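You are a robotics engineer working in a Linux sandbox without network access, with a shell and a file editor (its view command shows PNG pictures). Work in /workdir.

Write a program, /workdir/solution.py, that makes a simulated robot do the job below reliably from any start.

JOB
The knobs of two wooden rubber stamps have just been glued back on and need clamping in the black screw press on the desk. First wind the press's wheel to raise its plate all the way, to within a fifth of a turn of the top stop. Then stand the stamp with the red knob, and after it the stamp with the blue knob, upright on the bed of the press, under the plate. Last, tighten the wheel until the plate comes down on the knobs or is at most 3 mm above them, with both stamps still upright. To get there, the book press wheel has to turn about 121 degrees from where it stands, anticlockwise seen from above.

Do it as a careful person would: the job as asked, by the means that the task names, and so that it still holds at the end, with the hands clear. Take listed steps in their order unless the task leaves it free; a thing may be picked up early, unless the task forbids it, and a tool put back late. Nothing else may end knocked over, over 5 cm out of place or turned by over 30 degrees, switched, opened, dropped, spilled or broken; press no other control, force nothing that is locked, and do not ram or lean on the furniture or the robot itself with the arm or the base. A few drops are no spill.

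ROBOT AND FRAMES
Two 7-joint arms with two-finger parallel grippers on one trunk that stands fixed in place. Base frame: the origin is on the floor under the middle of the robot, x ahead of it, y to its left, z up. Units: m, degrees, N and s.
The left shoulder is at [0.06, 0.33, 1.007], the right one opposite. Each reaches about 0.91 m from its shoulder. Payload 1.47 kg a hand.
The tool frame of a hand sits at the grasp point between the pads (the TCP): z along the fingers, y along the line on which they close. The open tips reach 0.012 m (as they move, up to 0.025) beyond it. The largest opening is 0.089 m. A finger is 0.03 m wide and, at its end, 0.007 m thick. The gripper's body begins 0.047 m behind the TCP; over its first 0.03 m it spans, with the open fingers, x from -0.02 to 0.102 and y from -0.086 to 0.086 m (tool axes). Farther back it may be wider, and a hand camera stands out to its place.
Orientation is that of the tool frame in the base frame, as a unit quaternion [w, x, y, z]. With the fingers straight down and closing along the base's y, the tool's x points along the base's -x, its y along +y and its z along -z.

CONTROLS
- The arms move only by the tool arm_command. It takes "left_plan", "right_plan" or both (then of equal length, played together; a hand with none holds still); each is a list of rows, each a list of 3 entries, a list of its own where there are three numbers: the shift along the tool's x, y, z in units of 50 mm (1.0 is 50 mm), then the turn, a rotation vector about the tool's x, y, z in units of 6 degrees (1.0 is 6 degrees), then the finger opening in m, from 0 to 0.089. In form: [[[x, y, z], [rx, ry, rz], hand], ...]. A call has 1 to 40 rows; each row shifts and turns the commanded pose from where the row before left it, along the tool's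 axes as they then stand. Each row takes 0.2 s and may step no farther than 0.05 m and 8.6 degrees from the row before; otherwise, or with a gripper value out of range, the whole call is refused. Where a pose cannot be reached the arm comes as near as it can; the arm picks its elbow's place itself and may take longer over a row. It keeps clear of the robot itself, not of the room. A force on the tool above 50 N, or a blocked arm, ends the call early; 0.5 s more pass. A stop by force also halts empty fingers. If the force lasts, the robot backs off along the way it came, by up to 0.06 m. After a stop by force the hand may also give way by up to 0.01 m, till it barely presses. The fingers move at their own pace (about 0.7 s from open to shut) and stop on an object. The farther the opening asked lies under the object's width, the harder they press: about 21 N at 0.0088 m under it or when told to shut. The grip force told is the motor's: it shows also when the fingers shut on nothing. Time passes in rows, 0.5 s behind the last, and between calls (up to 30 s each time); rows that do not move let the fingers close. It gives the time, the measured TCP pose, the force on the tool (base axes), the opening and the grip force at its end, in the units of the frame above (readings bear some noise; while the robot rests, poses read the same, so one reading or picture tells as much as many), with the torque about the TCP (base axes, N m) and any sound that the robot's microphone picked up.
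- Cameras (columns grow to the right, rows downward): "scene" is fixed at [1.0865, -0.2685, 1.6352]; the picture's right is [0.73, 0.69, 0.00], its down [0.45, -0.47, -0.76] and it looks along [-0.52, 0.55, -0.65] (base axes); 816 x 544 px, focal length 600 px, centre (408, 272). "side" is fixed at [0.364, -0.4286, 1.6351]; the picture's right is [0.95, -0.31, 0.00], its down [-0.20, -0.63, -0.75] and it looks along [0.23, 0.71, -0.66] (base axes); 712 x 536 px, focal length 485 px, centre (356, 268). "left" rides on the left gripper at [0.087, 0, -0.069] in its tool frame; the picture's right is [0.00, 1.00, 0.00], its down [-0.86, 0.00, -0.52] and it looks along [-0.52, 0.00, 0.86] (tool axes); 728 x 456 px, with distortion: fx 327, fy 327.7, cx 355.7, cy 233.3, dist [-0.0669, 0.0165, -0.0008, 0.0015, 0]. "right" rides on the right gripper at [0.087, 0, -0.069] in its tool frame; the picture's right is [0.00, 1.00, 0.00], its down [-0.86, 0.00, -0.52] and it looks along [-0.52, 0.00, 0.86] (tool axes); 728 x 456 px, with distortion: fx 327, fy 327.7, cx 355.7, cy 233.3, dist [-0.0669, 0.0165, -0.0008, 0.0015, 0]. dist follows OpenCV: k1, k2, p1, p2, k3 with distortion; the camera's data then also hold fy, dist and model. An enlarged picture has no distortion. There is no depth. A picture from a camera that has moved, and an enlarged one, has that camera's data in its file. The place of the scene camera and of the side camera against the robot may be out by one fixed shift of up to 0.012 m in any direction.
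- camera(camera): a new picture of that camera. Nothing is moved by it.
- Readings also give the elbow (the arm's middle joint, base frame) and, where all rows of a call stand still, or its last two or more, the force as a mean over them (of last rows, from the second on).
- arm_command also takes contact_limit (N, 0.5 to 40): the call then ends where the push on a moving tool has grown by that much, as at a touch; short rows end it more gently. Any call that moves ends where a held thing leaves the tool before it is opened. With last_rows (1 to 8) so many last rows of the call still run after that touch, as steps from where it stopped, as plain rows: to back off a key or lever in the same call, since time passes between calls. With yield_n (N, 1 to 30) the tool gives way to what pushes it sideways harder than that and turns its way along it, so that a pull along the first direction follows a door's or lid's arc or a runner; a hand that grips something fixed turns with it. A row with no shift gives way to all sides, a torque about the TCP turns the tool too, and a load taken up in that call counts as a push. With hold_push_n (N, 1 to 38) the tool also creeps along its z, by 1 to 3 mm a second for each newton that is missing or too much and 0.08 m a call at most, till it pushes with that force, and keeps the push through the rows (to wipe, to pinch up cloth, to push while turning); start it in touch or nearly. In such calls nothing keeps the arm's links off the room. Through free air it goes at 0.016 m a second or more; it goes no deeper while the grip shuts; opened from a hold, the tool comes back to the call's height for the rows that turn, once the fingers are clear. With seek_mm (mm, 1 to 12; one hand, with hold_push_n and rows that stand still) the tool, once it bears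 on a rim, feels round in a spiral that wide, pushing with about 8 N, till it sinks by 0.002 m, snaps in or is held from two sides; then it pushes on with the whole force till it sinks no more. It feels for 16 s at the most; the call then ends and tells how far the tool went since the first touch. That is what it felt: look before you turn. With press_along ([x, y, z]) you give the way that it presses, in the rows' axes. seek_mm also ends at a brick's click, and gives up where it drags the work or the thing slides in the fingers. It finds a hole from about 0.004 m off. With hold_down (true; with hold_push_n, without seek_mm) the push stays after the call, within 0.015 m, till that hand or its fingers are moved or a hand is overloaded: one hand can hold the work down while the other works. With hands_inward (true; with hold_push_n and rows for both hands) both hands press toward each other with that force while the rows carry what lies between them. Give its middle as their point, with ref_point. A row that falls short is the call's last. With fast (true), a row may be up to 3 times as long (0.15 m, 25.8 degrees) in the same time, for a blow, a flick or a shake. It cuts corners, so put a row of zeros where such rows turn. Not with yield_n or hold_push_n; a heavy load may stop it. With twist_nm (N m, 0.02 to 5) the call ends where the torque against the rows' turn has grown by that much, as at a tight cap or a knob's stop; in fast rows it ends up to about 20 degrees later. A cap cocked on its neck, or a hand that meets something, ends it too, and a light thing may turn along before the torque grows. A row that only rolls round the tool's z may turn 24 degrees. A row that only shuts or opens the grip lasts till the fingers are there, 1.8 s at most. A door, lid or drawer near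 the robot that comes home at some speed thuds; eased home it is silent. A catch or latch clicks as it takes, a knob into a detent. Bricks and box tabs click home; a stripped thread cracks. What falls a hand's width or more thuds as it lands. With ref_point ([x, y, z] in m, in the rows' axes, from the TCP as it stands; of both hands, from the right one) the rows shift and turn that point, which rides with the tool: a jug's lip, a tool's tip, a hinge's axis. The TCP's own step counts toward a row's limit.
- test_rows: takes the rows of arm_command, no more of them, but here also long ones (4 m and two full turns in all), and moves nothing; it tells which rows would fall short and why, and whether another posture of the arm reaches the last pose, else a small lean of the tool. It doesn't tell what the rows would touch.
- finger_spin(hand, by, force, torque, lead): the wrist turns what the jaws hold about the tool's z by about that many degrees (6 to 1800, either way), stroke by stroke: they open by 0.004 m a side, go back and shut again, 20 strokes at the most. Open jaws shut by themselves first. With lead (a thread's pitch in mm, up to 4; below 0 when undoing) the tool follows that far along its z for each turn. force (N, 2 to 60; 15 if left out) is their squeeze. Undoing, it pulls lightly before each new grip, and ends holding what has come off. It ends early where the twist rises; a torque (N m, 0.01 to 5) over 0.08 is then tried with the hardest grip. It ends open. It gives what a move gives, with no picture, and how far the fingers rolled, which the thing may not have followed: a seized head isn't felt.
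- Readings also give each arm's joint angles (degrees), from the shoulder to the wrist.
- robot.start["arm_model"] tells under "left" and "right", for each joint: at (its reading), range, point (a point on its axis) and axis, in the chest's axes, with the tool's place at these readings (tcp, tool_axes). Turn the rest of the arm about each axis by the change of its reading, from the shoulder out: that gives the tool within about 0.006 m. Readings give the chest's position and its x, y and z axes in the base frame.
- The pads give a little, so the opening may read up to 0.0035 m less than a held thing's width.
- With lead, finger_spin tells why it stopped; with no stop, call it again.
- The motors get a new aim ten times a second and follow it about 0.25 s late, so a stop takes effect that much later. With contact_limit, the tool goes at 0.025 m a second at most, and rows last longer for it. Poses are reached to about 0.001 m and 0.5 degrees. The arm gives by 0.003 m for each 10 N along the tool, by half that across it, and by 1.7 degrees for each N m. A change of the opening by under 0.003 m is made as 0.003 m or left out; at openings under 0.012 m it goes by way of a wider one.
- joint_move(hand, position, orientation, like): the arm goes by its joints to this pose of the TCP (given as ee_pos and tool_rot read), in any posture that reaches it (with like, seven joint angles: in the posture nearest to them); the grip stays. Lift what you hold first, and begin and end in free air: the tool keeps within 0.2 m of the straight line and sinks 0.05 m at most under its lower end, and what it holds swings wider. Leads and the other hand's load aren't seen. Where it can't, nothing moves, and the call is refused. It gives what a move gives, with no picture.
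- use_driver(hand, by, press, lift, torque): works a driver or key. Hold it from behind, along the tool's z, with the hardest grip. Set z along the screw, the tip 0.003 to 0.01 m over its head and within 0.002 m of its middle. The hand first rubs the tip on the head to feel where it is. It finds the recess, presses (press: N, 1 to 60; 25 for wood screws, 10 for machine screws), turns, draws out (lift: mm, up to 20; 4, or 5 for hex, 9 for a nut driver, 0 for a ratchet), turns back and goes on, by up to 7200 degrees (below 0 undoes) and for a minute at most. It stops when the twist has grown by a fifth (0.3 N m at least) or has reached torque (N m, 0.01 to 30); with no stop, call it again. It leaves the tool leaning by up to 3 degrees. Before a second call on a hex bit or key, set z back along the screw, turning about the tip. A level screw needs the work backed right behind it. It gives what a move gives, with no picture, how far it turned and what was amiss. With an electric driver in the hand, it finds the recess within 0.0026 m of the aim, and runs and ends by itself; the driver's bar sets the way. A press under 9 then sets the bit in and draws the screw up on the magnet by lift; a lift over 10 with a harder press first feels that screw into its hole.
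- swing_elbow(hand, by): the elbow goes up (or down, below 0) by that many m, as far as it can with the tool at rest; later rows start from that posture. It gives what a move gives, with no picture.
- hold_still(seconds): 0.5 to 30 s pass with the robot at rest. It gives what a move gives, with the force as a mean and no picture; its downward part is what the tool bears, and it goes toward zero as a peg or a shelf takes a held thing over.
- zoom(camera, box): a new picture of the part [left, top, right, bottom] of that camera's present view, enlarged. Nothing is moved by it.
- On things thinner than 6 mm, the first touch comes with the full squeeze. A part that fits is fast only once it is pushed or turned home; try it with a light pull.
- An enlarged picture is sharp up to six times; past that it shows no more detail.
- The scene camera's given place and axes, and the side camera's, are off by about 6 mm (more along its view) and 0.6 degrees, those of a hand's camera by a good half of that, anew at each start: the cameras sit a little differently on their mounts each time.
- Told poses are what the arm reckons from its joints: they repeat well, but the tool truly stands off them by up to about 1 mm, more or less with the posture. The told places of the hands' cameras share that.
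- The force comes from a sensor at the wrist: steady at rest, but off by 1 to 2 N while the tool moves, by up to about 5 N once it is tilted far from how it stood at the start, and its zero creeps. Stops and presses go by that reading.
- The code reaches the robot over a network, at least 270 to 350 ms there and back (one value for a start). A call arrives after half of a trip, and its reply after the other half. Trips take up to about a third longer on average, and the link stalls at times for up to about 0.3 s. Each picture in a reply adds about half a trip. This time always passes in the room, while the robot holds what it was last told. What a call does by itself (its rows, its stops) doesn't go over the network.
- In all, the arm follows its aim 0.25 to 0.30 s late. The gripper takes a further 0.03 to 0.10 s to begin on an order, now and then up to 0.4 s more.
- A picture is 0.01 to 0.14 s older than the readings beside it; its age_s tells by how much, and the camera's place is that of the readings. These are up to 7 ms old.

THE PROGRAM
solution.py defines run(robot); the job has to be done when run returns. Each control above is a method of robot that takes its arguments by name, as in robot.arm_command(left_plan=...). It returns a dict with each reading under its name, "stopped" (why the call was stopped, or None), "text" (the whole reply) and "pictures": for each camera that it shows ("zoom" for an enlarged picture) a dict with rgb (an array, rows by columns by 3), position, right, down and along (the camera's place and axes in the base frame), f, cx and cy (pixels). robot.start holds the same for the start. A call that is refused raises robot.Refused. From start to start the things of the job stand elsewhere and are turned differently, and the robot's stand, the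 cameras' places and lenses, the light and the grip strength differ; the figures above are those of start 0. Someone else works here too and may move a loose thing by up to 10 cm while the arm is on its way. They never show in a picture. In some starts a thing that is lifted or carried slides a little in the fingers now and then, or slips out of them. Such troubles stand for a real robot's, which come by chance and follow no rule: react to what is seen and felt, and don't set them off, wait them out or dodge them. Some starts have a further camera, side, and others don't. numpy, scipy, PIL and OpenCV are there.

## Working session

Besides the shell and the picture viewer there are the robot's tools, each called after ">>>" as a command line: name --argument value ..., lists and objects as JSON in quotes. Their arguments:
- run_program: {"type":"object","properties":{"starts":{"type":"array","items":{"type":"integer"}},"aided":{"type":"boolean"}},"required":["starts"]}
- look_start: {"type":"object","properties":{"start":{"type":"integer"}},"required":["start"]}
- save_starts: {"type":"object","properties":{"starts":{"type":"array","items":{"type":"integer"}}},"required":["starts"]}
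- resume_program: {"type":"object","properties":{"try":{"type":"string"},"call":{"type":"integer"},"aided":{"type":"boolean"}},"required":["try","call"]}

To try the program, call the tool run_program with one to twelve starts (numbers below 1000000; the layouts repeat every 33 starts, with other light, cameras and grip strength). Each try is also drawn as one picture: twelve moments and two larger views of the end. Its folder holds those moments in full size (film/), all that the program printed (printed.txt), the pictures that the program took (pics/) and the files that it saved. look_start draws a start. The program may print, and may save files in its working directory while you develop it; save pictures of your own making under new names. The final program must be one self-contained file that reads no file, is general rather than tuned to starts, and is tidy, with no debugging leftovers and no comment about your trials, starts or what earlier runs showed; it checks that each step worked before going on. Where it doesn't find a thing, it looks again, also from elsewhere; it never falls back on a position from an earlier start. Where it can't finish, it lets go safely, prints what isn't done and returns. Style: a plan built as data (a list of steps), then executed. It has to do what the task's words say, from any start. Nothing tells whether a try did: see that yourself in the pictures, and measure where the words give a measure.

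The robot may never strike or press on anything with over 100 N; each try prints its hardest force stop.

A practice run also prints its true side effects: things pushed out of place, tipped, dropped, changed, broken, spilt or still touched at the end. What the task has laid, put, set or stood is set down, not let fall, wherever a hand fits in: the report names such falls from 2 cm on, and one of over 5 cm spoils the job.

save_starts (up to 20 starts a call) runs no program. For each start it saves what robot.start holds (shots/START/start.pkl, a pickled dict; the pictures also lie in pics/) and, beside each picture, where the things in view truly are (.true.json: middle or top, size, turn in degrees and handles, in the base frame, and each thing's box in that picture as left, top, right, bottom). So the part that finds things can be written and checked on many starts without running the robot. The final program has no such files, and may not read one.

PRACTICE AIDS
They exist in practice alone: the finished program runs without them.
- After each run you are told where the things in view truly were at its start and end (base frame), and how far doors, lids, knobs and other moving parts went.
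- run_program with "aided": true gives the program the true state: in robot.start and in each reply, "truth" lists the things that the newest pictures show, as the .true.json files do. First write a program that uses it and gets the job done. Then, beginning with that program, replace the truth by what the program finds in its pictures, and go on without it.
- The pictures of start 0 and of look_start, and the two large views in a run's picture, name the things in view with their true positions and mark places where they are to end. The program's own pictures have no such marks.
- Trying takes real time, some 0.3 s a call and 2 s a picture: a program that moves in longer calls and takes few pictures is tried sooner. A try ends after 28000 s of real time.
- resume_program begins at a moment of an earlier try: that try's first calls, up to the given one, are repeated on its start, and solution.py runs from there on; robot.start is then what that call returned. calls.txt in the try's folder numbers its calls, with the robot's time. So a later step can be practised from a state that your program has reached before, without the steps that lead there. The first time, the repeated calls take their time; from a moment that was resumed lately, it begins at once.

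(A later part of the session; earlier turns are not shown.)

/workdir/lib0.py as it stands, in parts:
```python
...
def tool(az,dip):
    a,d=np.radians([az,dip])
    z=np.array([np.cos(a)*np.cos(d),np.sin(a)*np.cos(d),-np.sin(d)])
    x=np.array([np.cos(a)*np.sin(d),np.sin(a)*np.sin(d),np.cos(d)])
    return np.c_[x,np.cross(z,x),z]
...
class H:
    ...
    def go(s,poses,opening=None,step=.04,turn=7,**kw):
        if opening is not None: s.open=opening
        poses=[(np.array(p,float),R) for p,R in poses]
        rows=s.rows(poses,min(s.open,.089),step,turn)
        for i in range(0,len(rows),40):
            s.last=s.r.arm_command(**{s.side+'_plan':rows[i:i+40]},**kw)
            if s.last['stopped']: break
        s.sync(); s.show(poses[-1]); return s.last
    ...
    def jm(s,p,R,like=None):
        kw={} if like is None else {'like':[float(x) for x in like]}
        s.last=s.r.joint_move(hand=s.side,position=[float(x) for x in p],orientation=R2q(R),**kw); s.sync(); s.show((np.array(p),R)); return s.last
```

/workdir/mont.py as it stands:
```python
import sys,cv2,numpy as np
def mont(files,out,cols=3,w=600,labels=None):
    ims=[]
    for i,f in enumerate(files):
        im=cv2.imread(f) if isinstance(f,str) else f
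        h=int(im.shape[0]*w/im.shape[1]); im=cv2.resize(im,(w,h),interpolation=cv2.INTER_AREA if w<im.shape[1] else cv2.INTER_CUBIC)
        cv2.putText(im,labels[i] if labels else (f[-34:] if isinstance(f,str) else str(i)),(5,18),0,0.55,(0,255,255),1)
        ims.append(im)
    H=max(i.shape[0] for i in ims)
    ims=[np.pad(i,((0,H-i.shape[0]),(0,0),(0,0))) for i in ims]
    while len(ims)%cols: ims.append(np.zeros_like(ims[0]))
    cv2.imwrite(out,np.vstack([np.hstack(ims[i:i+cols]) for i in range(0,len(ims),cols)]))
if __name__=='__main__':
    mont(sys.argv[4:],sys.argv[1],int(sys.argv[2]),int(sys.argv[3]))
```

View /workdir/view/a.png

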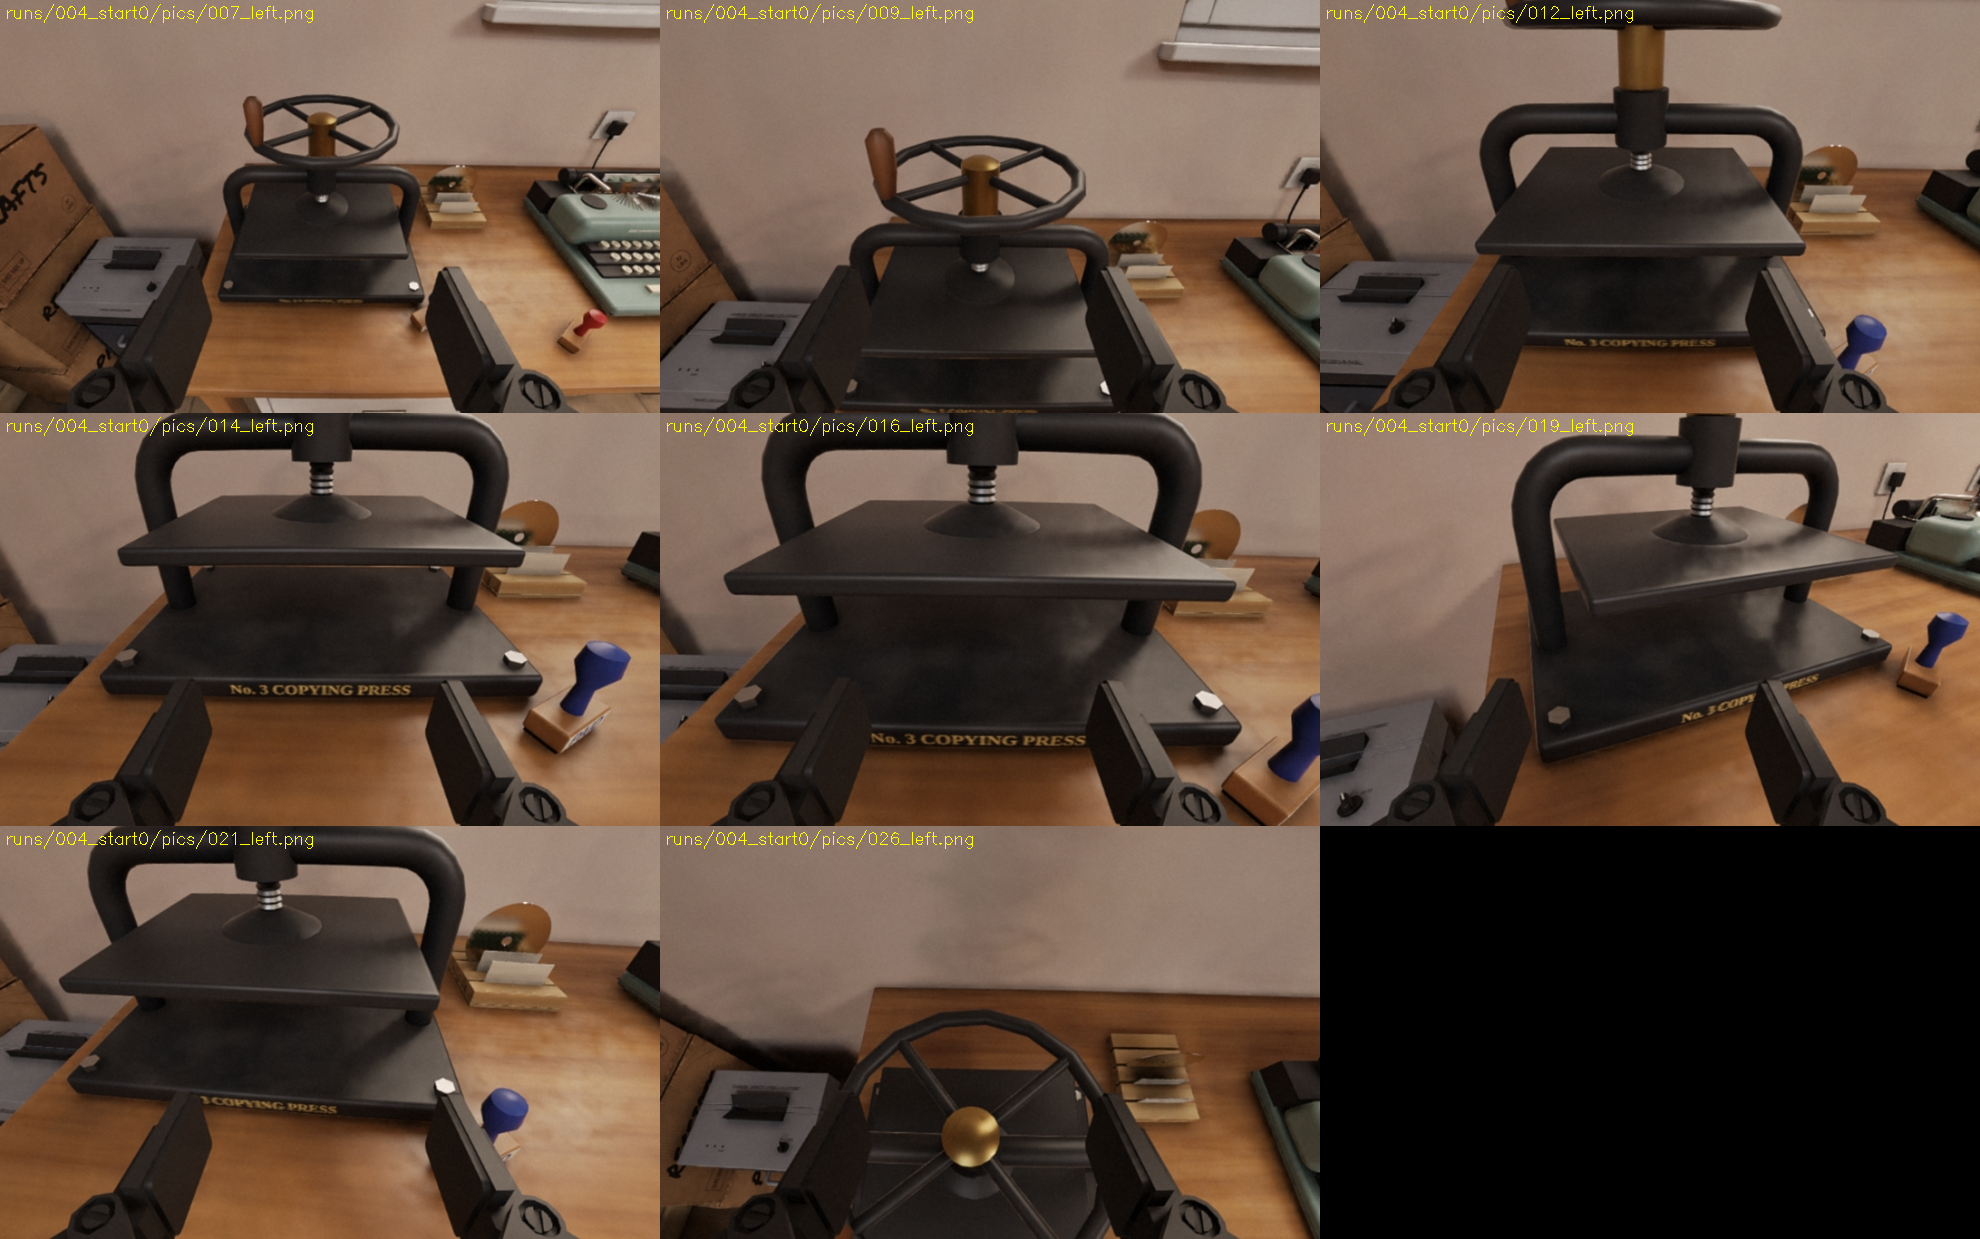

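View /workdir/view/b.png

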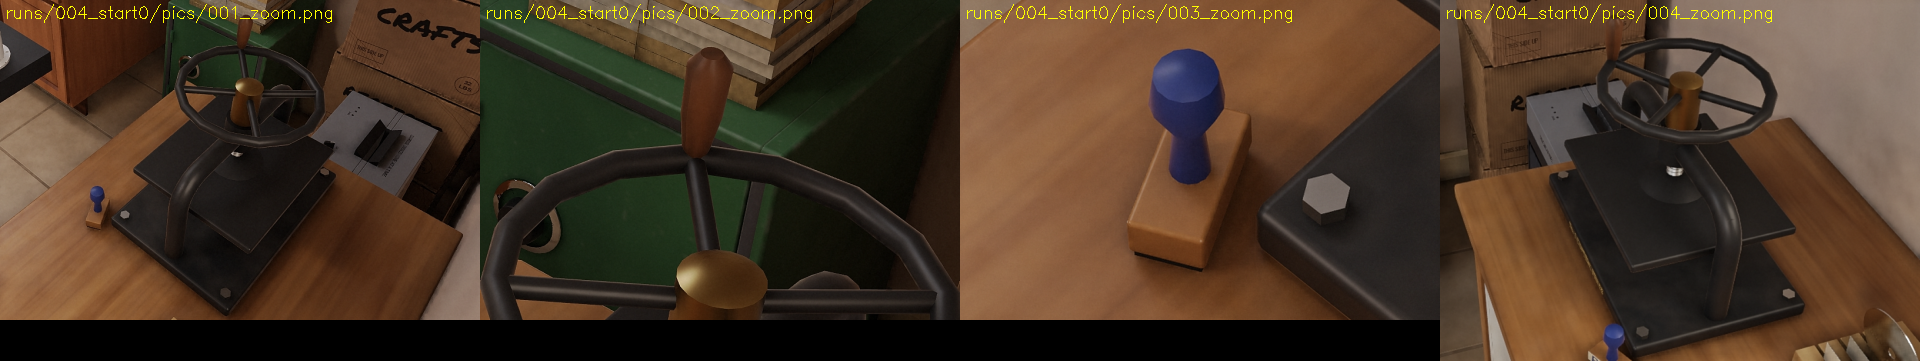

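```bash
cd /workdir; cat > cam.py <<'E'
import numpy as np, cv2, json
np.set_printoptions(precision=4,suppress=True,linewidth=170)
class Cam:
    def __init__(s,d):
        if isinstance(d,str):
            rgb=cv2.imread(d)[...,::-1]; d=json.load(open(d[:-3]+'json')); d['rgb']=rgb
        s.rgb=np.ascontiguousarray(d['rgb']); s.o=np.array(d['position'],float); s.R=np.array([d['right'],d['down'],d['along']],float)
        u,_,v=np.linalg.svd(s.R); s.R=u@v
        s.K=np.array([[d['f'],0,d['cx']],[0,d.get('fy',d['f']),d['cy']],[0,0,1.]]); s.D=np.array(d.get('dist',[0]*5),float)
    def proj(s,P):
        P=np.asarray(P,float).reshape(-1,3); c=(P-s.o)@s.R.T
        return cv2.projectPoints(c,np.zeros(3),np.zeros(3),s.K,s.D)[0][:,0]
    def ray(s,uv):
        n=cv2.undistortPoints(np.array(uv,float).reshape(-1,1,2),s.K,s.D)[:,0]
        d=np.c_[n,np.ones(len(n))]@s.R; return d/np.linalg.norm(d,axis=1)[:,None]
    def onz(s,uv,z):
        d=s.ray(uv); return s.o+d*((z-s.o[2])/d[:,2])[:,None]
def tri(obs):
    A=np.zeros((3,3));b=np.zeros(3)
    for c,uv in obs:
        d=c.ray(uv)[0]; M=np.eye(3)-np.outer(d,d); A+=M;b+=M@c.o
    p=np.linalg.solve(A,b); return p,[np.round(c.proj(p)[0]-uv,1) for c,uv in obs]
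def rectify(c,o,u,v,nu,nv,res):
    g=np.array(o)+res*(np.arange(nu)[None,:,None]*np.array(u)+np.arange(nv)[:,None,None]*np.array(v))
    uv=c.proj(g.reshape(-1,3)).reshape(nv,nu,2).astype(np.float32)
    return cv2.remap(c.rgb,uv[...,0],uv[...,1],cv2.INTER_CUBIC)
def bright(im,g=.6): return (255*(im/255.)**g).astype(np.uint8)
E
python3 - <<'E'
from cam import *
P='runs/004_start0/pics/'
C={k:Cam(P+'%03d_left.png'%k) for k in (7,9,12,14,16,19,21,26)}
s=728/660
def px(k,x,y):
    i=list(C).index(k); return (C[k],np.array([(x-660*(i%3)+.5)*s-.5,(y-413*(i//3)+.5)*s-.5]))
for n,o in dict(boltL=[(7,229,285),(14,126,656),(16,748,695),(19,1559,714),(21,88,1061)],boltR=[(7,414,285),(14,515,657),(16,1208,701),(19,1870,634),(21,445,1085)],
  plateL=[(7,233,256),(12,1476,245),(14,118,549),(16,724,574),(19,1593,600),(21,60,981)],plateR=[(7,407,256),(12,1805,244),(14,524,551),(16,1236,582),(21,439,997)],
  plateLb=[(12,1477,254),(14,123,565),(16,731,596),(19,1595,614),(21,64,993)],
  plateBL=[(12,1549,148),(14,221,496),(16,873,501),(19,1554,518),(21,192,894)],
  bedL=[(14,100,677),(16,715,718),(19,1540,742),(21,68,1080)],bedLb=[(14,110,696),(16,726,740),(19,1548,762),(21,75,1092)],
  hub=[(7,322,119),(9,980,162),(26,971,1135)],htop=[(7,251,97),(9,879,129)],hbot=[(7,256,146),(9,888,203)],
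  knob=[(12,1869,322),(14,608,650),(19,1952,618),(21,505,1097)]).items():
    print(n,*tri([px(*a) for a in o]))
E
```

```text
boltL [0.681  0.531  0.7944] [array([0.3, 0.6]), array([-0.5, -1.2]), array([-1., -2.]), array([-0.7,  1.1]), array([1.6, 0.6])]
boltR [0.683  0.1918 0.7906] [array([0.8, 1.2]), array([-0.8, -0.5]), array([-0. , -2.5]), array([-0.6, -0.1]), array([-0.7,  0.5])]
plateL [0.6723 0.4987 0.8892] [array([ 2.7, -0.8]), array([-1.1, -0.4]), array([-1.6,  1.1]), array([-1.3,  1.1]), array([-2.1,  0.3]), array([-1.5, -0.2])]
plateR [0.6716 0.2251 0.8884] [array([1.4, 0. ]), array([0.1, 1.6]), array([-1. , -0.9]), array([-0.4, -0.9]), array([-2.3, -0.1])]
plateLb [0.6708 0.4978 0.8795] [array([1.8, 1. ]), array([-1.9, -0.5]), array([-1.2, -3.5]), array([-0.5,  1.8]), array([1.2, 0.2])]
plateBL [0.9117 0.4981 0.8902] [array([ 2.2, -0.9]), array([0.3, 0.3]), array([-3.7, -0.3]), array([0.4, 0.9]), array([0.3, 0. ])]
bedL [0.6647 0.5472 0.7855] [array([ 0.5, -2.3]), array([0.7, 0.3]), array([0.2, 4.3]), array([ 0.1, -1.2])]
bedLb [0.661  0.5449 0.7681] [array([-1.9, -3. ]), array([ 0.1, -1.2]), array([0.3, 2.1]), array([2.2, 2. ])]
hub [0.7918 0.3614 1.0615] [array([-0.1, -0.4]), array([0.1, 0.5]), array([0.1, 0. ])]
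htop [0.7384 0.4503 1.1143] [array([ 0.1, -0.3]), array([-0.2,  0.4])]
hbot [0.7341 0.4525 1.0448] [array([0.5, 1.8]), array([-0.7, -2.5])]
knob [0.6326 0.1731 0.8361] [array([0.2, 2.7]), array([-3.1, -2.8]), array([-0.8, -1.1]), array([2.5, 1.7])]
```

```bash
cd /workdir; python3 - <<'E'
from cam import *
from mont import mont
P='runs/004_start0/pics/'
def grid(im,o,res,step=.01,flipv=False):
    return im
ims=[]
c=Cam(P+'026_left.png'); im=bright(rectify(c,(.79+.14,.36+.14,1.04),(0,-1,0),(-1,0,0),700,700,.0004))[...,::-1].copy()
for r in(.1,.11,.12): cv2.circle(im,(350,350),int(r/.0004),(0,255,0),1)
for a in(129.5,39.5,-50.5,-140.5): cv2.line(im,(350,350),(int(350-300*np.sin(np.radians(a))),int(350-300*np.cos(np.radians(a)))),(0,0,255),1)
ims.append(im)
c=Cam(P+'009_left.png'); im=bright(rectify(c,(.79+.14,.36+.14,1.04),(0,-1,0),(-1,0,0),700,700,.0004))[...,::-1].copy()
for r in(.1,.11,.12): cv2.circle(im,(350,350),int(r/.0004),(0,255,0),1)
for a in(129.5,39.5,-50.5,-140.5): cv2.line(im,(350,350),(int(350-300*np.sin(np.radians(a))),int(350-300*np.cos(np.radians(a)))),(0,0,255),1)
ims.append(im)
c=Cam(P+'009_left.png'); im=bright(rectify(c,(.72,.445+.07,1.14),(0,-1,0),(0,0,-1),700,700,.0002))[...,::-1].copy()
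for k in range(0,700,50): cv2.line(im,(0,k),(700,k),(0,255,0),1); cv2.putText(im,'%.2f'%(1.14-k*.0002),(0,k+12),0,.4,(0,255,255)); cv2.line(im,(k,0),(k,700),(0,255,0),1)
ims.append(im)
mont(ims,'view/a.png',3,660)
E
```

```text
(no output)
```

View /workdir/view/a.png

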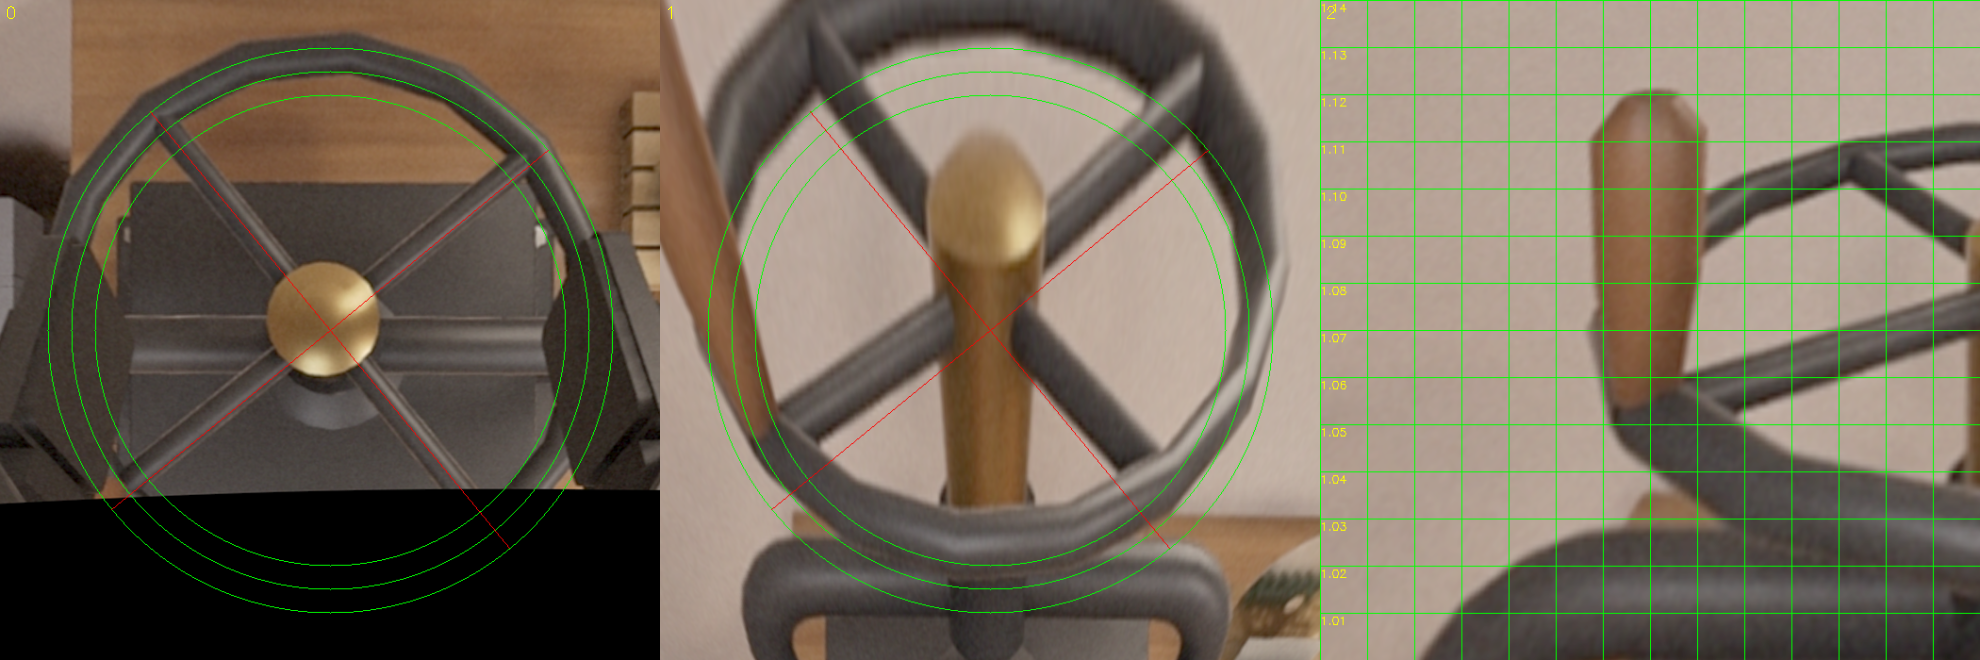

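```bash
cd /workdir; cat lib0.py > solution.py; cat >> solution.py <<'E'
def wheel(robot):
    r=robot.camera(camera='scene')
    for t in r['truth']:
        if 'wheel' in t['name']: print('   wheel',t['now'],'crank az',270-t['now'],t['handles'],t['pivot'])
def run(robot):
    L=H(robot,'left'); Rr=H(robot,'right')
    c=np.array([.79,.36,1.10])
    def at(a): return c+.11*np.array([np.cos(np.radians(a)),np.sin(np.radians(a)),0])
    R=tool(5,25)
    Rr.jm([.45,-.05,1.08],tool(90,-10))
    L.jm([.62,.33,1.16],tool(0,0),like=[0,0,0,120,0,-30,0])
    robot.camera(camera='right'); robot.zoom(camera='right',box=[250,100,620,330])
    L.go([(L.p,L.R)],.03); robot.zoom(camera='right',box=[250,100,620,330])
    L.go([(at(129.5)-.07*R[:,2],R)],.07)
    L.go([(at(129.5),R)],.07,contact_limit=10)
    robot.camera(camera='left')
    L.go([(L.p,R)],.015)
    robot.camera(camera='left'); wheel(robot)
    for a in list(np.arange(139.5,262,10))+list(np.arange(249.5,-100,-20)):
        L.go([(at(a),R)],step=.01); print('   cmd',a)
        if L.last['stopped']: break
        if int(a-.5)%60==9: wheel(robot); robot.camera(camera='left')
    wheel(robot)
    L.go([(L.p,R)],.07)
    L.go([(L.p+[0,0,.06],R)],.07)
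E
```

```text
(no output)
```

>>> run_program --starts '[0]' --aided true

```text
start 0: the program ran to its end; ended at 69 s after 57 calls; force stops 1, the hardest at 57 N; side effects: none; picture: runs/005_start0/film.png
truly, at the start (base frame, m): book press wheel middle [0.786, 0.365, 1.046], turned to 140.5 degrees (shut 0.0, open 1425.0); sold stamp middle [0.59, -0.075, 0.8], turned 127.0 degrees; paid stamp middle [0.63, 0.17, 0.8], turned -64.0 degrees
truly, at the end (base frame, m): book press wheel middle [0.792, 0.366, 1.046], turned to 201.9 degrees (shut 0.0, open 1425.0); sold stamp middle [0.59, -0.075, 0.8], turned 127.0 degrees; paid stamp middle [0.63, 0.17, 0.8], turned -64.0 degrees; book press platen middle [0.79, 0.36, 0.879], slid to 0.014 (shut 0.0, open 0.099); typewriter a key middle [0.73, -0.227, 0.81], slid to -0.0 (shut 0.0, open 0.005); typewriter q key middle [0.756, -0.218, 0.818], slid to -0.0 (shut 0.0, open 0.005)
truly, parts that move: book press wheel turns from 0 (shut) to 1425 (open) degrees: 140.5 at the start, 11 to 201.9 on the way, 201.9 at the end; typewriter z key slides from 0 (shut) to 5 (open) mm: -0 at the start, -0 to -0 on the way, -0 at the end; typewriter a key slides from 0 (shut) to 5 (open) mm: -0 at the start, -0 to -0 on the way, -0 at the end; typewriter x key slides from 0 (shut) to 5 (open) mm: -0 at the start, -0 to -0 on the way, -0 at the end; typewriter q key slides from 0 (shut) to 5 (open) mm: -0 at the start, -0 to -0 on the way, -0 at the end; typewriter s key slides from 0 (shut) to 5 (open) mm: -0 at the start, -0 to -0 on the way, -0 at the end; typewriter c key slides from 0 (shut) to 5 (open) mm: -0 at the start, -0 to -0 on the way, -0 at the end; typewriter w key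 slides from 0 (shut) to 5 (open) mm: -0 at the start, -0 to -0 on the way, -0 at the end
0.26] w 0.0237 20.2 q [-141.8, -45.7, 92.5, 99.2, -69.2, -51.9, 99.6] stop None
   cmd 129.5
   wheel 139.1 crank az 130.9 [[0.718, 0.443, 1.096]] [0.79, 0.36, 1.051]
55.1 left [0.7528 0.4631 1.0993] err [-0.4812 -0.5906 -0.7   ] 0.24 F [-2.7, -9.1, -0.1] T [0.04, -0.01, -0.3] w 0.0237 20.6 q [-152.4, -48.3, 98.9, 86.6, -71.2, -51.3, 105.2] stop None
   cmd 109.5
56.7 left [0.7904 0.4703 1.0992] err [-0.5599  0.3042 -0.8   ] 0.30 F [-4.3, -10.4, 0.1] T [-0.16, 0.03, -0.18] w 0.024 20.0 q [-162.4, -52.7, 103.7, 70.0, -74.9, -49.9, 116.2] stop None
   cmd 89.5
58.3 left [0.8274 0.4667 1.0993] err [-1.1228  3.6661 -0.7   ] 0.71 F [-6.5, -7.5, 0.0] T [-0.31, 0.01, -0.13] w 0.024 20.3 q [-175.2, -59.9, 105.5, 42.4, -82.1, -48.8, 137.5] stop None
   cmd 69.5
   wheel 195.3 crank az 74.69999999999999 [[0.819, 0.466, 1.096]] [0.79, 0.36, 1.051]
60.3 left [0.8306 0.466  1.0994] err [-30.8393  22.3553  -0.6   ] 0.60 F [-7.1, -4.7, 0.3] T [-0.32, 0.0, -0.16] w 0.0237 20.5 q [-175.2, -62.7, 98.7, 41.0, -75.8, -50.7, 138.7] stop None
   cmd 49.5
61.3 left [0.8324 0.4655 1.0992] err [-53.3391  51.3334  -0.8   ] 0.69 F [-6.3, -1.7, 0.1] T [-0.24, 0.02, -0.21] w 0.0237 20.4 q [-176.4, -63.1, 98.7, 38.2, -76.7, -50.4, 140.9] stop None
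   cmd 29.5
62.6 left [0.8351 0.4651 1.0991] err [-63.3914  86.9448  -0.9   ] 1.22 F [0.8, 4.9, 0.3] T [-0.25, 0.13, -0.29] w 0.0237 19.8 q [-175.8, -63.3, 98.2, 38.6, -76.7, -49.5, 141.0] stop None
   cmd 9.5
   wheel 199.0 crank az 71.0 [[0.826, 0.464, 1.096]] [0.79, 0.36, 1.051]
64.8 left [0.8374 0.4646 1.0993] err [-60.758  124.6459  -0.7   ] 1.80 F [-1.1, 14.4, 1.8] T [-0.38, 0.12, -0.39] w 0.0237 20.0 q [-177.3, -63.8, 97.8, 34.6, -78.5, -48.9, 145.2] stop None
   cmd -10.5
66.5 left [0.8402 0.4636 1.0989] err [-44.5792 159.4292  -1.1   ] 2.64 F [1.5, 5.4, 0.1] T [-0.01, 0.1, -0.25] w 0.023 17.7 q [-177.4, -64.9, 94.9, 32.9, -77.7, -48.6, 147.9] stop stopped in row 4 (left hand): the force on the tool passed its limit at 57 N (the readings are from after the stop); the commanded pose is now the measured one
   cmd -30.5
   wheel 201.9 crank az 68.1 [[0.831, 0.462, 1.096]] [0.79, 0.36, 1.051]
68.2 left [0.8405 0.4593 1.0995] err [ 0.3 -4.3  0.6] 2.63 F [0.1, 0.6, 0.1] T [-0.05, 0.02, -0.09] w 0.0701 0.2 q [-175.6, -63.7, 97.5, 35.9, -79.5, -47.7, 145.7] stop None
69.2 left [0.8389 0.4602 1.1035] err [ -1.6   0.9 -56. ] 2.63 F [0.1, 0.2, 0.1] T [-0.03, 0.01, -0.04] w 0.0701 0.0 q [-176.5, -63.6, 97.4, 34.2, -80.1, -48.0, 147.1] stop None
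```

```bash
cd /workdir; cut -c1-220 $(ls -d runs/* | tail -1)/printed.txt; ls $(ls -d runs/* | tail -1)/pics/*.png
```

```text
2.9 right [ 0.4507 -0.0503  1.0795] err [ 0.7 -0.3 -0.5] 0.20 F [0.2, 0.1, 0.1] T [-0.02, -0.02, 0.05] w 0.089 0.1 q [15.9, 0.7, -11.4, 137.9, 100.1, 94.5, -138.6] stop None
8.8 left [0.6196 0.3302 1.1596] err [-0.4  0.2 -0.4] 0.16 F [0.0, 0.4, -0.2] T [-0.03, -0.04, -0.08] w 0.089 0.1 q [-107.8, -60.5, 71.4, 138.2, -28.8, -68.3, 78.7] stop None
11.2 left [0.6197 0.3299 1.16  ] err [ 0.1 -0.3  0.4] 0.00 F [0.1, 0.2, -0.1] T [-0.04, -0.02, -0.06] w 0.0294 0.0 q [-107.8, -60.5, 71.3, 138.1, -28.9, -68.3, 78.6] stop None
13.3 left [0.6572 0.44   1.1297] err [0.3687 0.6506 0.1167] 0.23 F [0.1, 0.1, -0.2] T [-0.03, -0.02, -0.03] w 0.0694 0.1 q [-130.0, -44.0, 78.0, 110.2, -72.2, -58.0, 98.4] stop None
16.9 left [0.719  0.445  1.0997] err [-1.0314  0.1213 -0.3   ] 0.33 F [-0.1, 0.4, 0.2] T [-0.05, 0.01, -0.07] w 0.0694 0.0 q [-141.9, -47.0, 91.1, 98.7, -69.1, -53.2, 100.7] stop None
18.9 left [0.7195 0.4449 1.0993] err [ 0.5 -0.1 -0.4] 0.15 F [-0.7, 0.8, 0.1] T [-0.06, 0.01, -0.19] w 0.023 21.1 q [-141.9, -47.0, 91.3, 98.8, -68.7, -53.2, 100.5] stop None
   wheel 140.6 crank az 129.4 [[0.72, 0.445, 1.096]] [0.79, 0.36, 1.051]
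21.1 left [0.7076 0.4348 1.0995] err [ 1.2447  3.3607 -0.5   ] 0.57 F [5.3, 4.4, 0.1] T [-0.07, 0.04, 0.06] w 0.023 20.9 q [-137.2, -47.4, 87.6, 103.0, -68.2, -53.5, 100.2] stop None
   cmd 139.5
22.6 left [0.6936 0.4194 1.0994] err [-1.6208  3.5708 -0.6   ] 0.78 F [2.6, 8.0, 0.0] T [-0.13, 0.02, 0.19] w 0.023 20.4 q [-131.4, -46.9, 84.3, 107.8, -68.3, -52.8, 99.5] stop None
   cmd 149.5
24.0 left [0.6834 0.4028 1.0995] err [-3.5661  4.2772 -0.5   ] 0.30 F [-5.7, 10.7, -2.8] T [-0.2, -0.07, 0.2] w 0.023 20.7 q [-126.8, -46.6, 81.9, 111.3, -68.1, -52.7, 98.4] stop None
   cmd 159.5
25.4 left [0.6778 0.3797 1.0998] err [-4.042  -0.3459 -0.2   ] 0.26 F [-16.0, 9.7, -2.6] T [-0.08, -0.14, 0.08] w 0.023 21.2 q [-121.9, -48.1, 79.0, 113.4, -68.1, -52.0, 99.8] stop None
   cmd 169.5
26.6 left [0.6784 0.3595 1.1002] err [-1.6042 -1.4599  0.2   ] 0.49 F [-19.5, 7.0, -4.0] T [-0.05, -0.2, 0.11] w 0.023 21.0 q [-118.6, -48.4, 78.1, 113.8, -68.8, -50.2, 101.6] stop None
   cmd 179.5
27.9 left [0.6837 0.3366 1.1004] err [ 2.1914 -5.2448  0.4   ] 0.33 F [-16.1, 2.7, -1.3] T [-0.06, -0.16, -0.01] w 0.023 20.3 q [-115.9, -48.7, 78.1, 112.5, -70.7, -47.6, 105.0] stop None
   cmd 189.5
   wheel 77.6 crank az 192.4 [[0.683, 0.336, 1.096]] [0.79, 0.36, 1.051]
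30.0 left [0.6876 0.3259 1.1006] err [1.2906 2.6188 0.6   ] 0.63 F [-9.7, 6.2, -0.8] T [-0.15, -0.08, 0.19] w 0.023 20.8 q [-114.8, -50.0, 77.7, 111.3, -72.0, -46.3, 109.0] stop None
   cmd 199.5
31.5 left [0.6972 0.3071 1.1007] err [2.9391 1.2666 0.7   ] 0.45 F [-2.2, 8.0, 0.0] T [-0.1, -0.06, 0.09] w 0.0237 20.5 q [-114.1, -50.2, 78.9, 109.0, -73.2, -44.1, 111.2] stop None
   cmd 209.5
32.9 left [0.7051 0.2914 1.1009] err [-0.0213  1.3686  0.9   ] 0.15 F [0.5, 9.4, 0.3] T [-0.05, 0.01, 0.15] w 0.023 20.3 q [-114.2, -50.9, 79.7, 106.1, -75.3, -43.0, 115.8] stop None
   cmd 219.5
34.3 left [0.7177 0.2763 1.1009] err [-0.8607 -0.0553  0.9   ] 0.21 F [-2.4, 9.7, 1.4] T [-0.11, 0.01, 0.11] w 0.023 20.6 q [-115.2, -51.2, 81.7, 102.0, -77.7, -41.0, 120.1] stop None
   cmd 229.5
35.5 left [0.7334 0.265  1.1008] err [-0.7708 -0.2208  0.8   ] 0.25 F [-4.3, 9.2, 2.7] T [-0.11, -0.02, 0.18] w 0.023 20.9 q [-117.9, -51.8, 84.2, 96.4, -80.7, -39.8, 125.0] stop None
   cmd 239.5
36.8 left [0.7509 0.2569 1.1004] err [-0.5772 -0.0661  0.4   ] 0.30 F [-5.5, 9.4, 3.8] T [-0.06, -0.04, 0.2] w 0.023 21.2 q [-121.7, -53.0, 86.6, 89.7, -83.9, -39.2, 131.3] stop None
   cmd 249.5
   wheel 20.5 crank az 249.5 [[0.751, 0.257, 1.096]] [0.79, 0.36, 1.051]
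39.0 left [0.7695 0.252  1.1001] err [-0.4541  0.158   0.1   ] 0.24 F [-6.3, 9.2, 4.1] T [-0.19, -0.06, 0.16] w 0.023 21.5 q [-126.5, -54.7, 88.8, 82.1, -86.4, -39.6, 136.9] stop None
   cmd 259.5
40.2 left [0.757  0.2549 1.1001] err [ 5.5228 -2.0661  0.1   ] 0.97 F [7.9, 8.5, 4.7] T [-0.1, 0.05, -0.21] w 0.023 21.3 q [-123.7, -52.9, 88.0, 87.3, -84.4, -39.8, 131.6] stop None
   cmd 249.5
   wheel 17.2 crank az 252.8 [[0.757, 0.255, 1.096]] [0.79, 0.36, 1.051]
43.0 left [0.7188 0.272  1.0998] err [ 0.2393 -4.3553 -0.2   ] 0.36 F [9.7, 5.0, 3.9] T [-0.14, 0.09, -0.15] w 0.023 20.8 q [-114.9, -49.9, 82.9, 101.7, -78.6, -39.7, 119.6] stop None
   cmd 229.5
44.8 left [0.6923 0.2959 1.0998] err [-1.9609 -9.9334 -0.2   ] 0.99 F [0.9, -6.0, 4.6] T [0.0, -0.03, -0.3] w 0.023 20.7 q [-112.2, -48.8, 78.9, 110.0, -73.9, -43.5, 110.5] stop None
   cmd 209.5
46.6 left [0.6776 0.341  1.0994] err [-3.9086 -0.8448 -0.6   ] 0.46 F [-8.4, -7.4, 3.3] T [0.11, -0.09, -0.39] w 0.023 20.6 q [-115.1, -47.6, 77.8, 114.6, -69.7, -47.6, 102.3] stop None
   cmd 189.5
   wheel 80.1 crank az 189.9 [[0.682, 0.341, 1.096]] [0.79, 0.36, 1.051]
49.2 left [0.6825 0.3815 1.0996] err [ 0.658   1.4541 -0.4   ] 0.18 F [-3.3, -5.4, 3.1] T [0.04, -0.01, -0.32] w 0.023 20.4 q [-122.6, -45.9, 80.9, 112.4, -69.2, -49.9, 99.5] stop None
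   cmd 169.5
50.9 left [0.6964 0.4144 1.0991] err [ 1.1792 -1.4292 -0.9   ] 0.29 F [0.2, -6.5, 2.0] T [-0.03, 0.02, -0.3] w 0.0237 20.5 q [-131.7, -45.2, 86.0, 107.2, -69.0, -51.7, 98.5] stop None
   cmd 149.5
52.5 left [0.7199 0.4433 1.0992] err [-0.1314 -1.5787 -0.8   ] 0.15 F [-0.6, -8.3, 0.6] T [-0.08, 0.03, -0.26] w 0.0237 20.2 q [-141.8, -45.7, 92.5, 99.2, -69.2, -51.9, 99.6] stop None
   cmd 129.5
   wheel 139.1 crank az 130.9 [[0.718, 0.443, 1.096]] [0.79, 0.36, 1.051]
55.1 left [0.7528 0.4631 1.0993] err [-0.4812 -0.5906 -0.7   ] 0.24 F [-2.7, -9.1, -0.1] T [0.04, -0.01, -0.3] w 0.0237 20.6 q [-152.4, -48.3, 98.9, 86.6, -71.2, -51.3, 105.2] stop None
   cmd 109.5
56.7 left [0.7904 0.4703 1.0992] err [-0.5599  0.3042 -0.8   ] 0.30 F [-4.3, -10.4, 0.1] T [-0.16, 0.03, -0.18] w 0.024 20.0 q [-162.4, -52.7, 103.7, 70.0, -74.9, -49.9, 116.2] stop None
   cmd 89.5
58.3 left [0.8274 0.4667 1.0993] err [-1.1228  3.6661 -0.7   ] 0.71 F [-6.5, -7.5, 0.0] T [-0.31, 0.01, -0.13] w 0.024 20.3 q [-175.2, -59.9, 105.5, 42.4, -82.1, -48.8, 137.5] stop None
   cmd 69.5
   wheel 195.3 crank az 74.69999999999999 [[0.819, 0.466, 1.096]] [0.79, 0.36, 1.051]
60.3 left [0.8306 0.466  1.0994] err [-30.8393  22.3553  -0.6   ] 0.60 F [-7.1, -4.7, 0.3] T [-0.32, 0.0, -0.16] w 0.0237 20.5 q [-175.2, -62.7, 98.7, 41.0, -75.8, -50.7, 138.7] stop None
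   cmd 49.5
61.3 left [0.8324 0.4655 1.0992] err [-53.3391  51.3334  -0.8   ] 0.69 F [-6.3, -1.7, 0.1] T [-0.24, 0.02, -0.21] w 0.0237 20.4 q [-176.4, -63.1, 98.7, 38.2, -76.7, -50.4, 140.9] stop None
   cmd 29.5
62.6 left [0.8351 0.4651 1.0991] err [-63.3914  86.9448  -0.9   ] 1.22 F [0.8, 4.9, 0.3] T [-0.25, 0.13, -0.29] w 0.0237 19.8 q [-175.8, -63.3, 98.2, 38.6, -76.7, -49.5, 141.0] stop None
   cmd 9.5
   wheel 199.0 crank az 71.0 [[0.826, 0.464, 1.096]] [0.79, 0.36, 1.051]
64.8 left [0.8374 0.4646 1.0993] err [-60.758  124.6459  -0.7   ] 1.80 F [-1.1, 14.4, 1.8] T [-0.38, 0.12, -0.39] w 0.0237 20.0 q [-177.3, -63.8, 97.8, 34.6, -78.5, -48.9, 145.2] stop None
   cmd -10.5
66.5 left [0.8402 0.4636 1.0989] err [-44.5792 159.4292  -1.1   ] 2.64 F [1.5, 5.4, 0.1] T [-0.01, 0.1, -0.25] w 0.023 17.7 q [-177.4, -64.9, 94.9, 32.9, -77.7, -48.6, 147.9] stop stopped in row 4 (left hand): the force 
   cmd -30.5
   wheel 201.9 crank az 68.1 [[0.831, 0.462, 1.096]] [0.79, 0.36, 1.051]
68.2 left [0.8405 0.4593 1.0995] err [ 0.3 -4.3  0.6] 2.63 F [0.1, 0.6, 0.1] T [-0.05, 0.02, -0.09] w 0.0701 0.2 q [-175.6, -63.7, 97.5, 35.9, -79.5, -47.7, 145.7] stop None
69.2 left [0.8389 0.4602 1.1035] err [ -1.6   0.9 -56. ] 2.63 F [0.1, 0.2, 0.1] T [-0.03, 0.01, -0.04] w 0.0701 0.0 q [-176.5, -63.6, 97.4, 34.2, -80.1, -48.0, 147.1] stop None
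runs/005_start0/pics/000_left.png
runs/005_start0/pics/000_right.png
runs/005_start0/pics/000_scene.png
runs/005_start0/pics/000_side.png
runs/005_start0/pics/004_right.png
runs/005_start0/pics/005_zoom.png
runs/005_start0/pics/007_zoom.png
runs/005_start0/pics/011_left.png
runs/005_start0/pics/013_left.png
runs/005_start0/pics/014_scene.png
runs/005_start0/pics/022_scene.png
runs/005_start0/pics/023_left.png
runs/005_start0/pics/031_scene.png
runs/005_start0/pics/032_left.png
runs/005_start0/pics/035_scene.png
runs/005_start0/pics/036_left.png
runs/005_start0/pics/041_scene.png
runs/005_start0/pics/042_left.png
runs/005_start0/pics/047_scene.png
runs/005_start0/pics/048_left.png
runs/005_start0/pics/053_scene.png
runs/005_start0/pics/054_left.png
runs/005_start0/pics/058_scene.png
runs/005_start0/pics/059_left.png
runs/005_start0/pics/062_scene.png
```

```bash
cd /workdir; P=runs/005_start0/pics; python3 mont.py view/a.png 3 660 $P/004_right.png $P/005_zoom.png $P/007_zoom.png $P/0{11,13,23,32,42,54}_left.png
```

```text
(no output)
```

View /workdir/view/a.png

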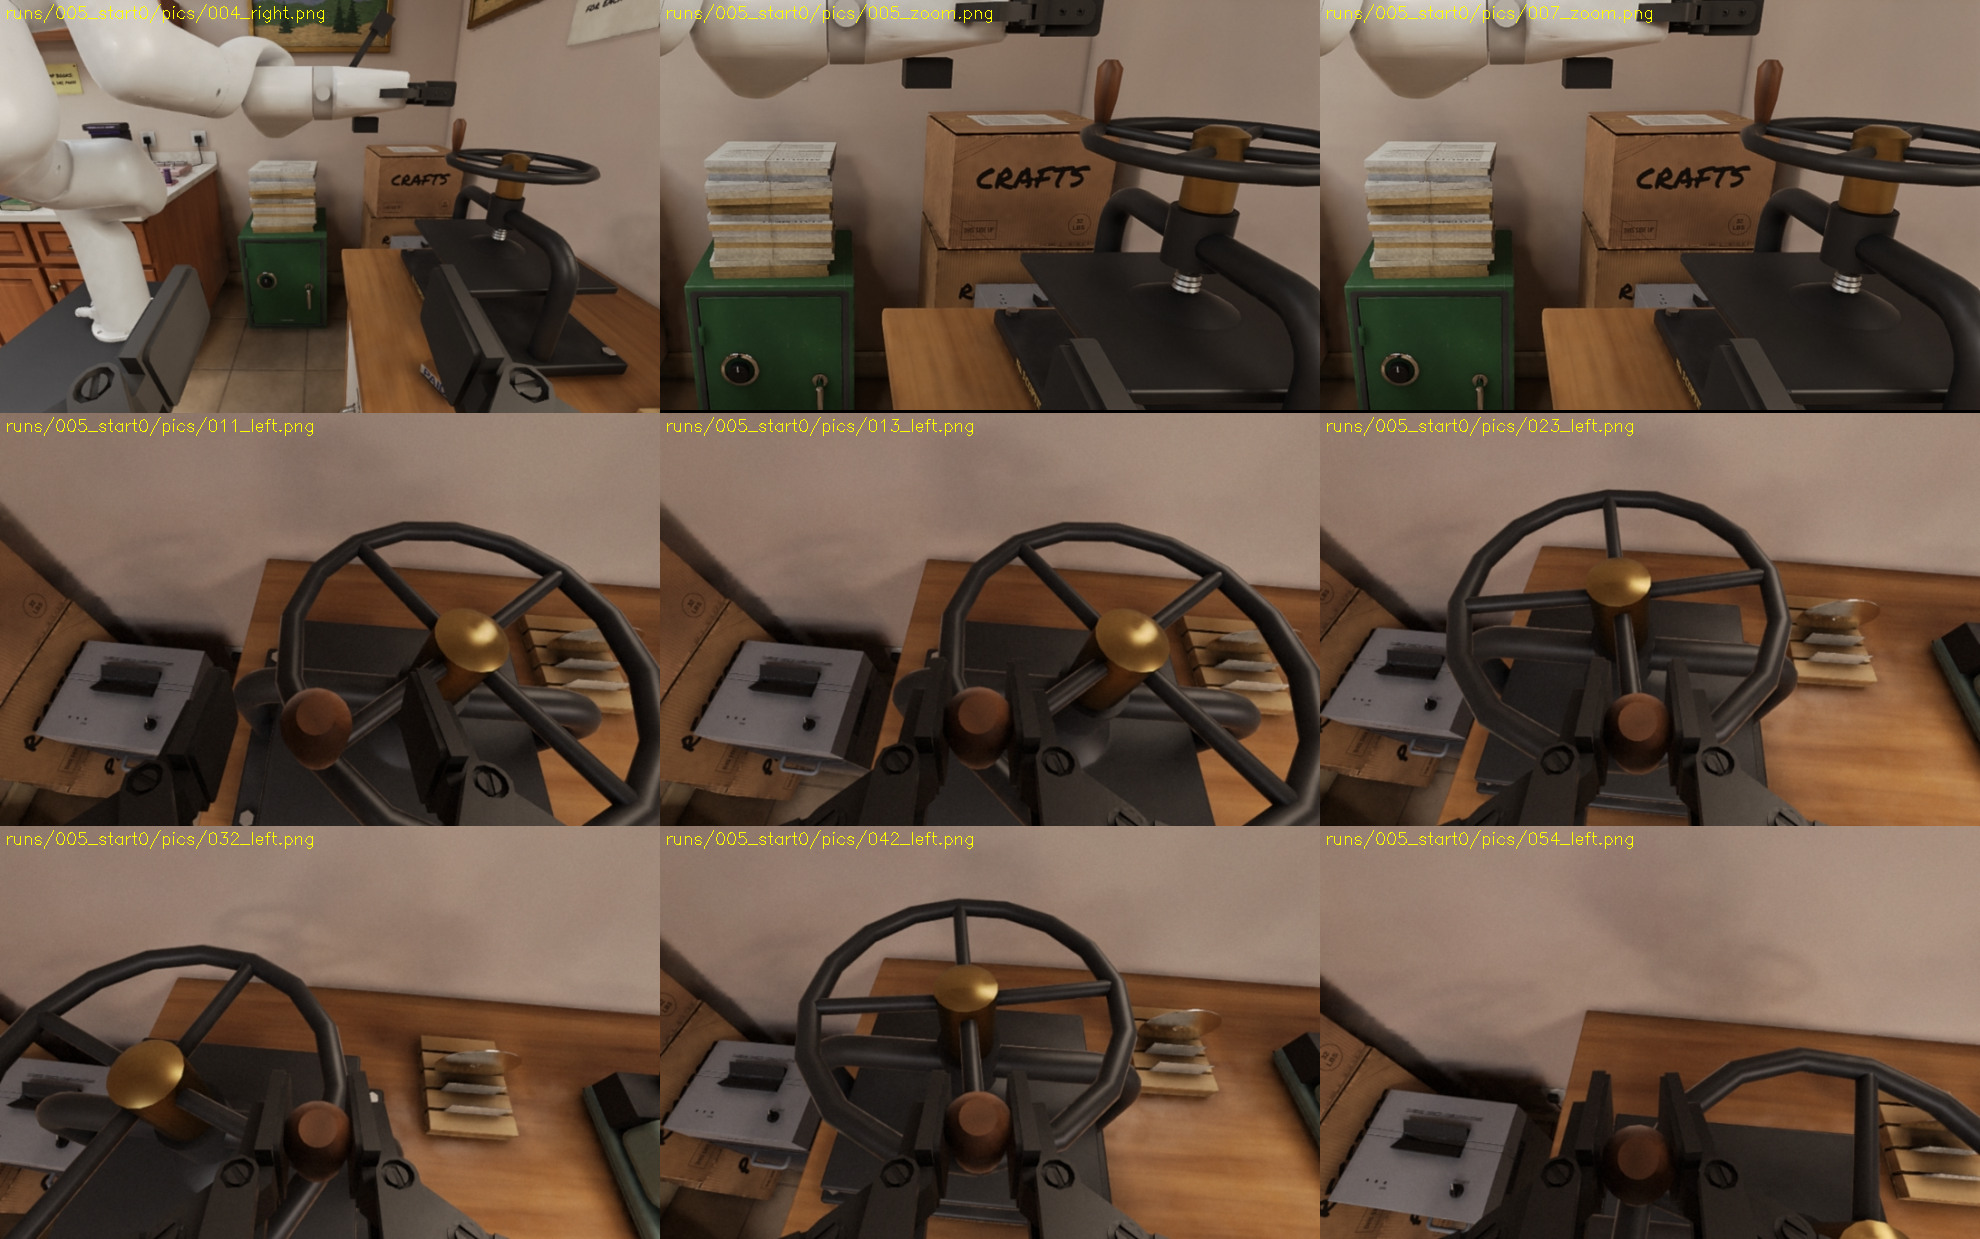

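```bash
cd /workdir; python3 - <<'E'
from cam import *
P='runs/005_start0/pics/'
c=Cam(P+'004_right.png'); res=.0004
im=bright(rectify(c,(.62-.40,.33,1.16+.14),(1,0,0),(0,0,-1),1150,720,res),.8)[...,::-1].copy()
for k in range(0,1150,50): cv2.line(im,(k,0),(k,720),(0,255,0),1); cv2.putText(im,'%.2f'%(-.40+k*res),(k,12),0,.4,(0,255,255))
for k in range(0,720,50): cv2.line(im,(0,k),(1150,k),(0,255,0),1); cv2.putText(im,'%.2f'%(.14-k*res),(0,k+12),0,.4,(0,255,255))
cv2.imwrite('view/a.png',im)
E
```

```text
(no output)
```

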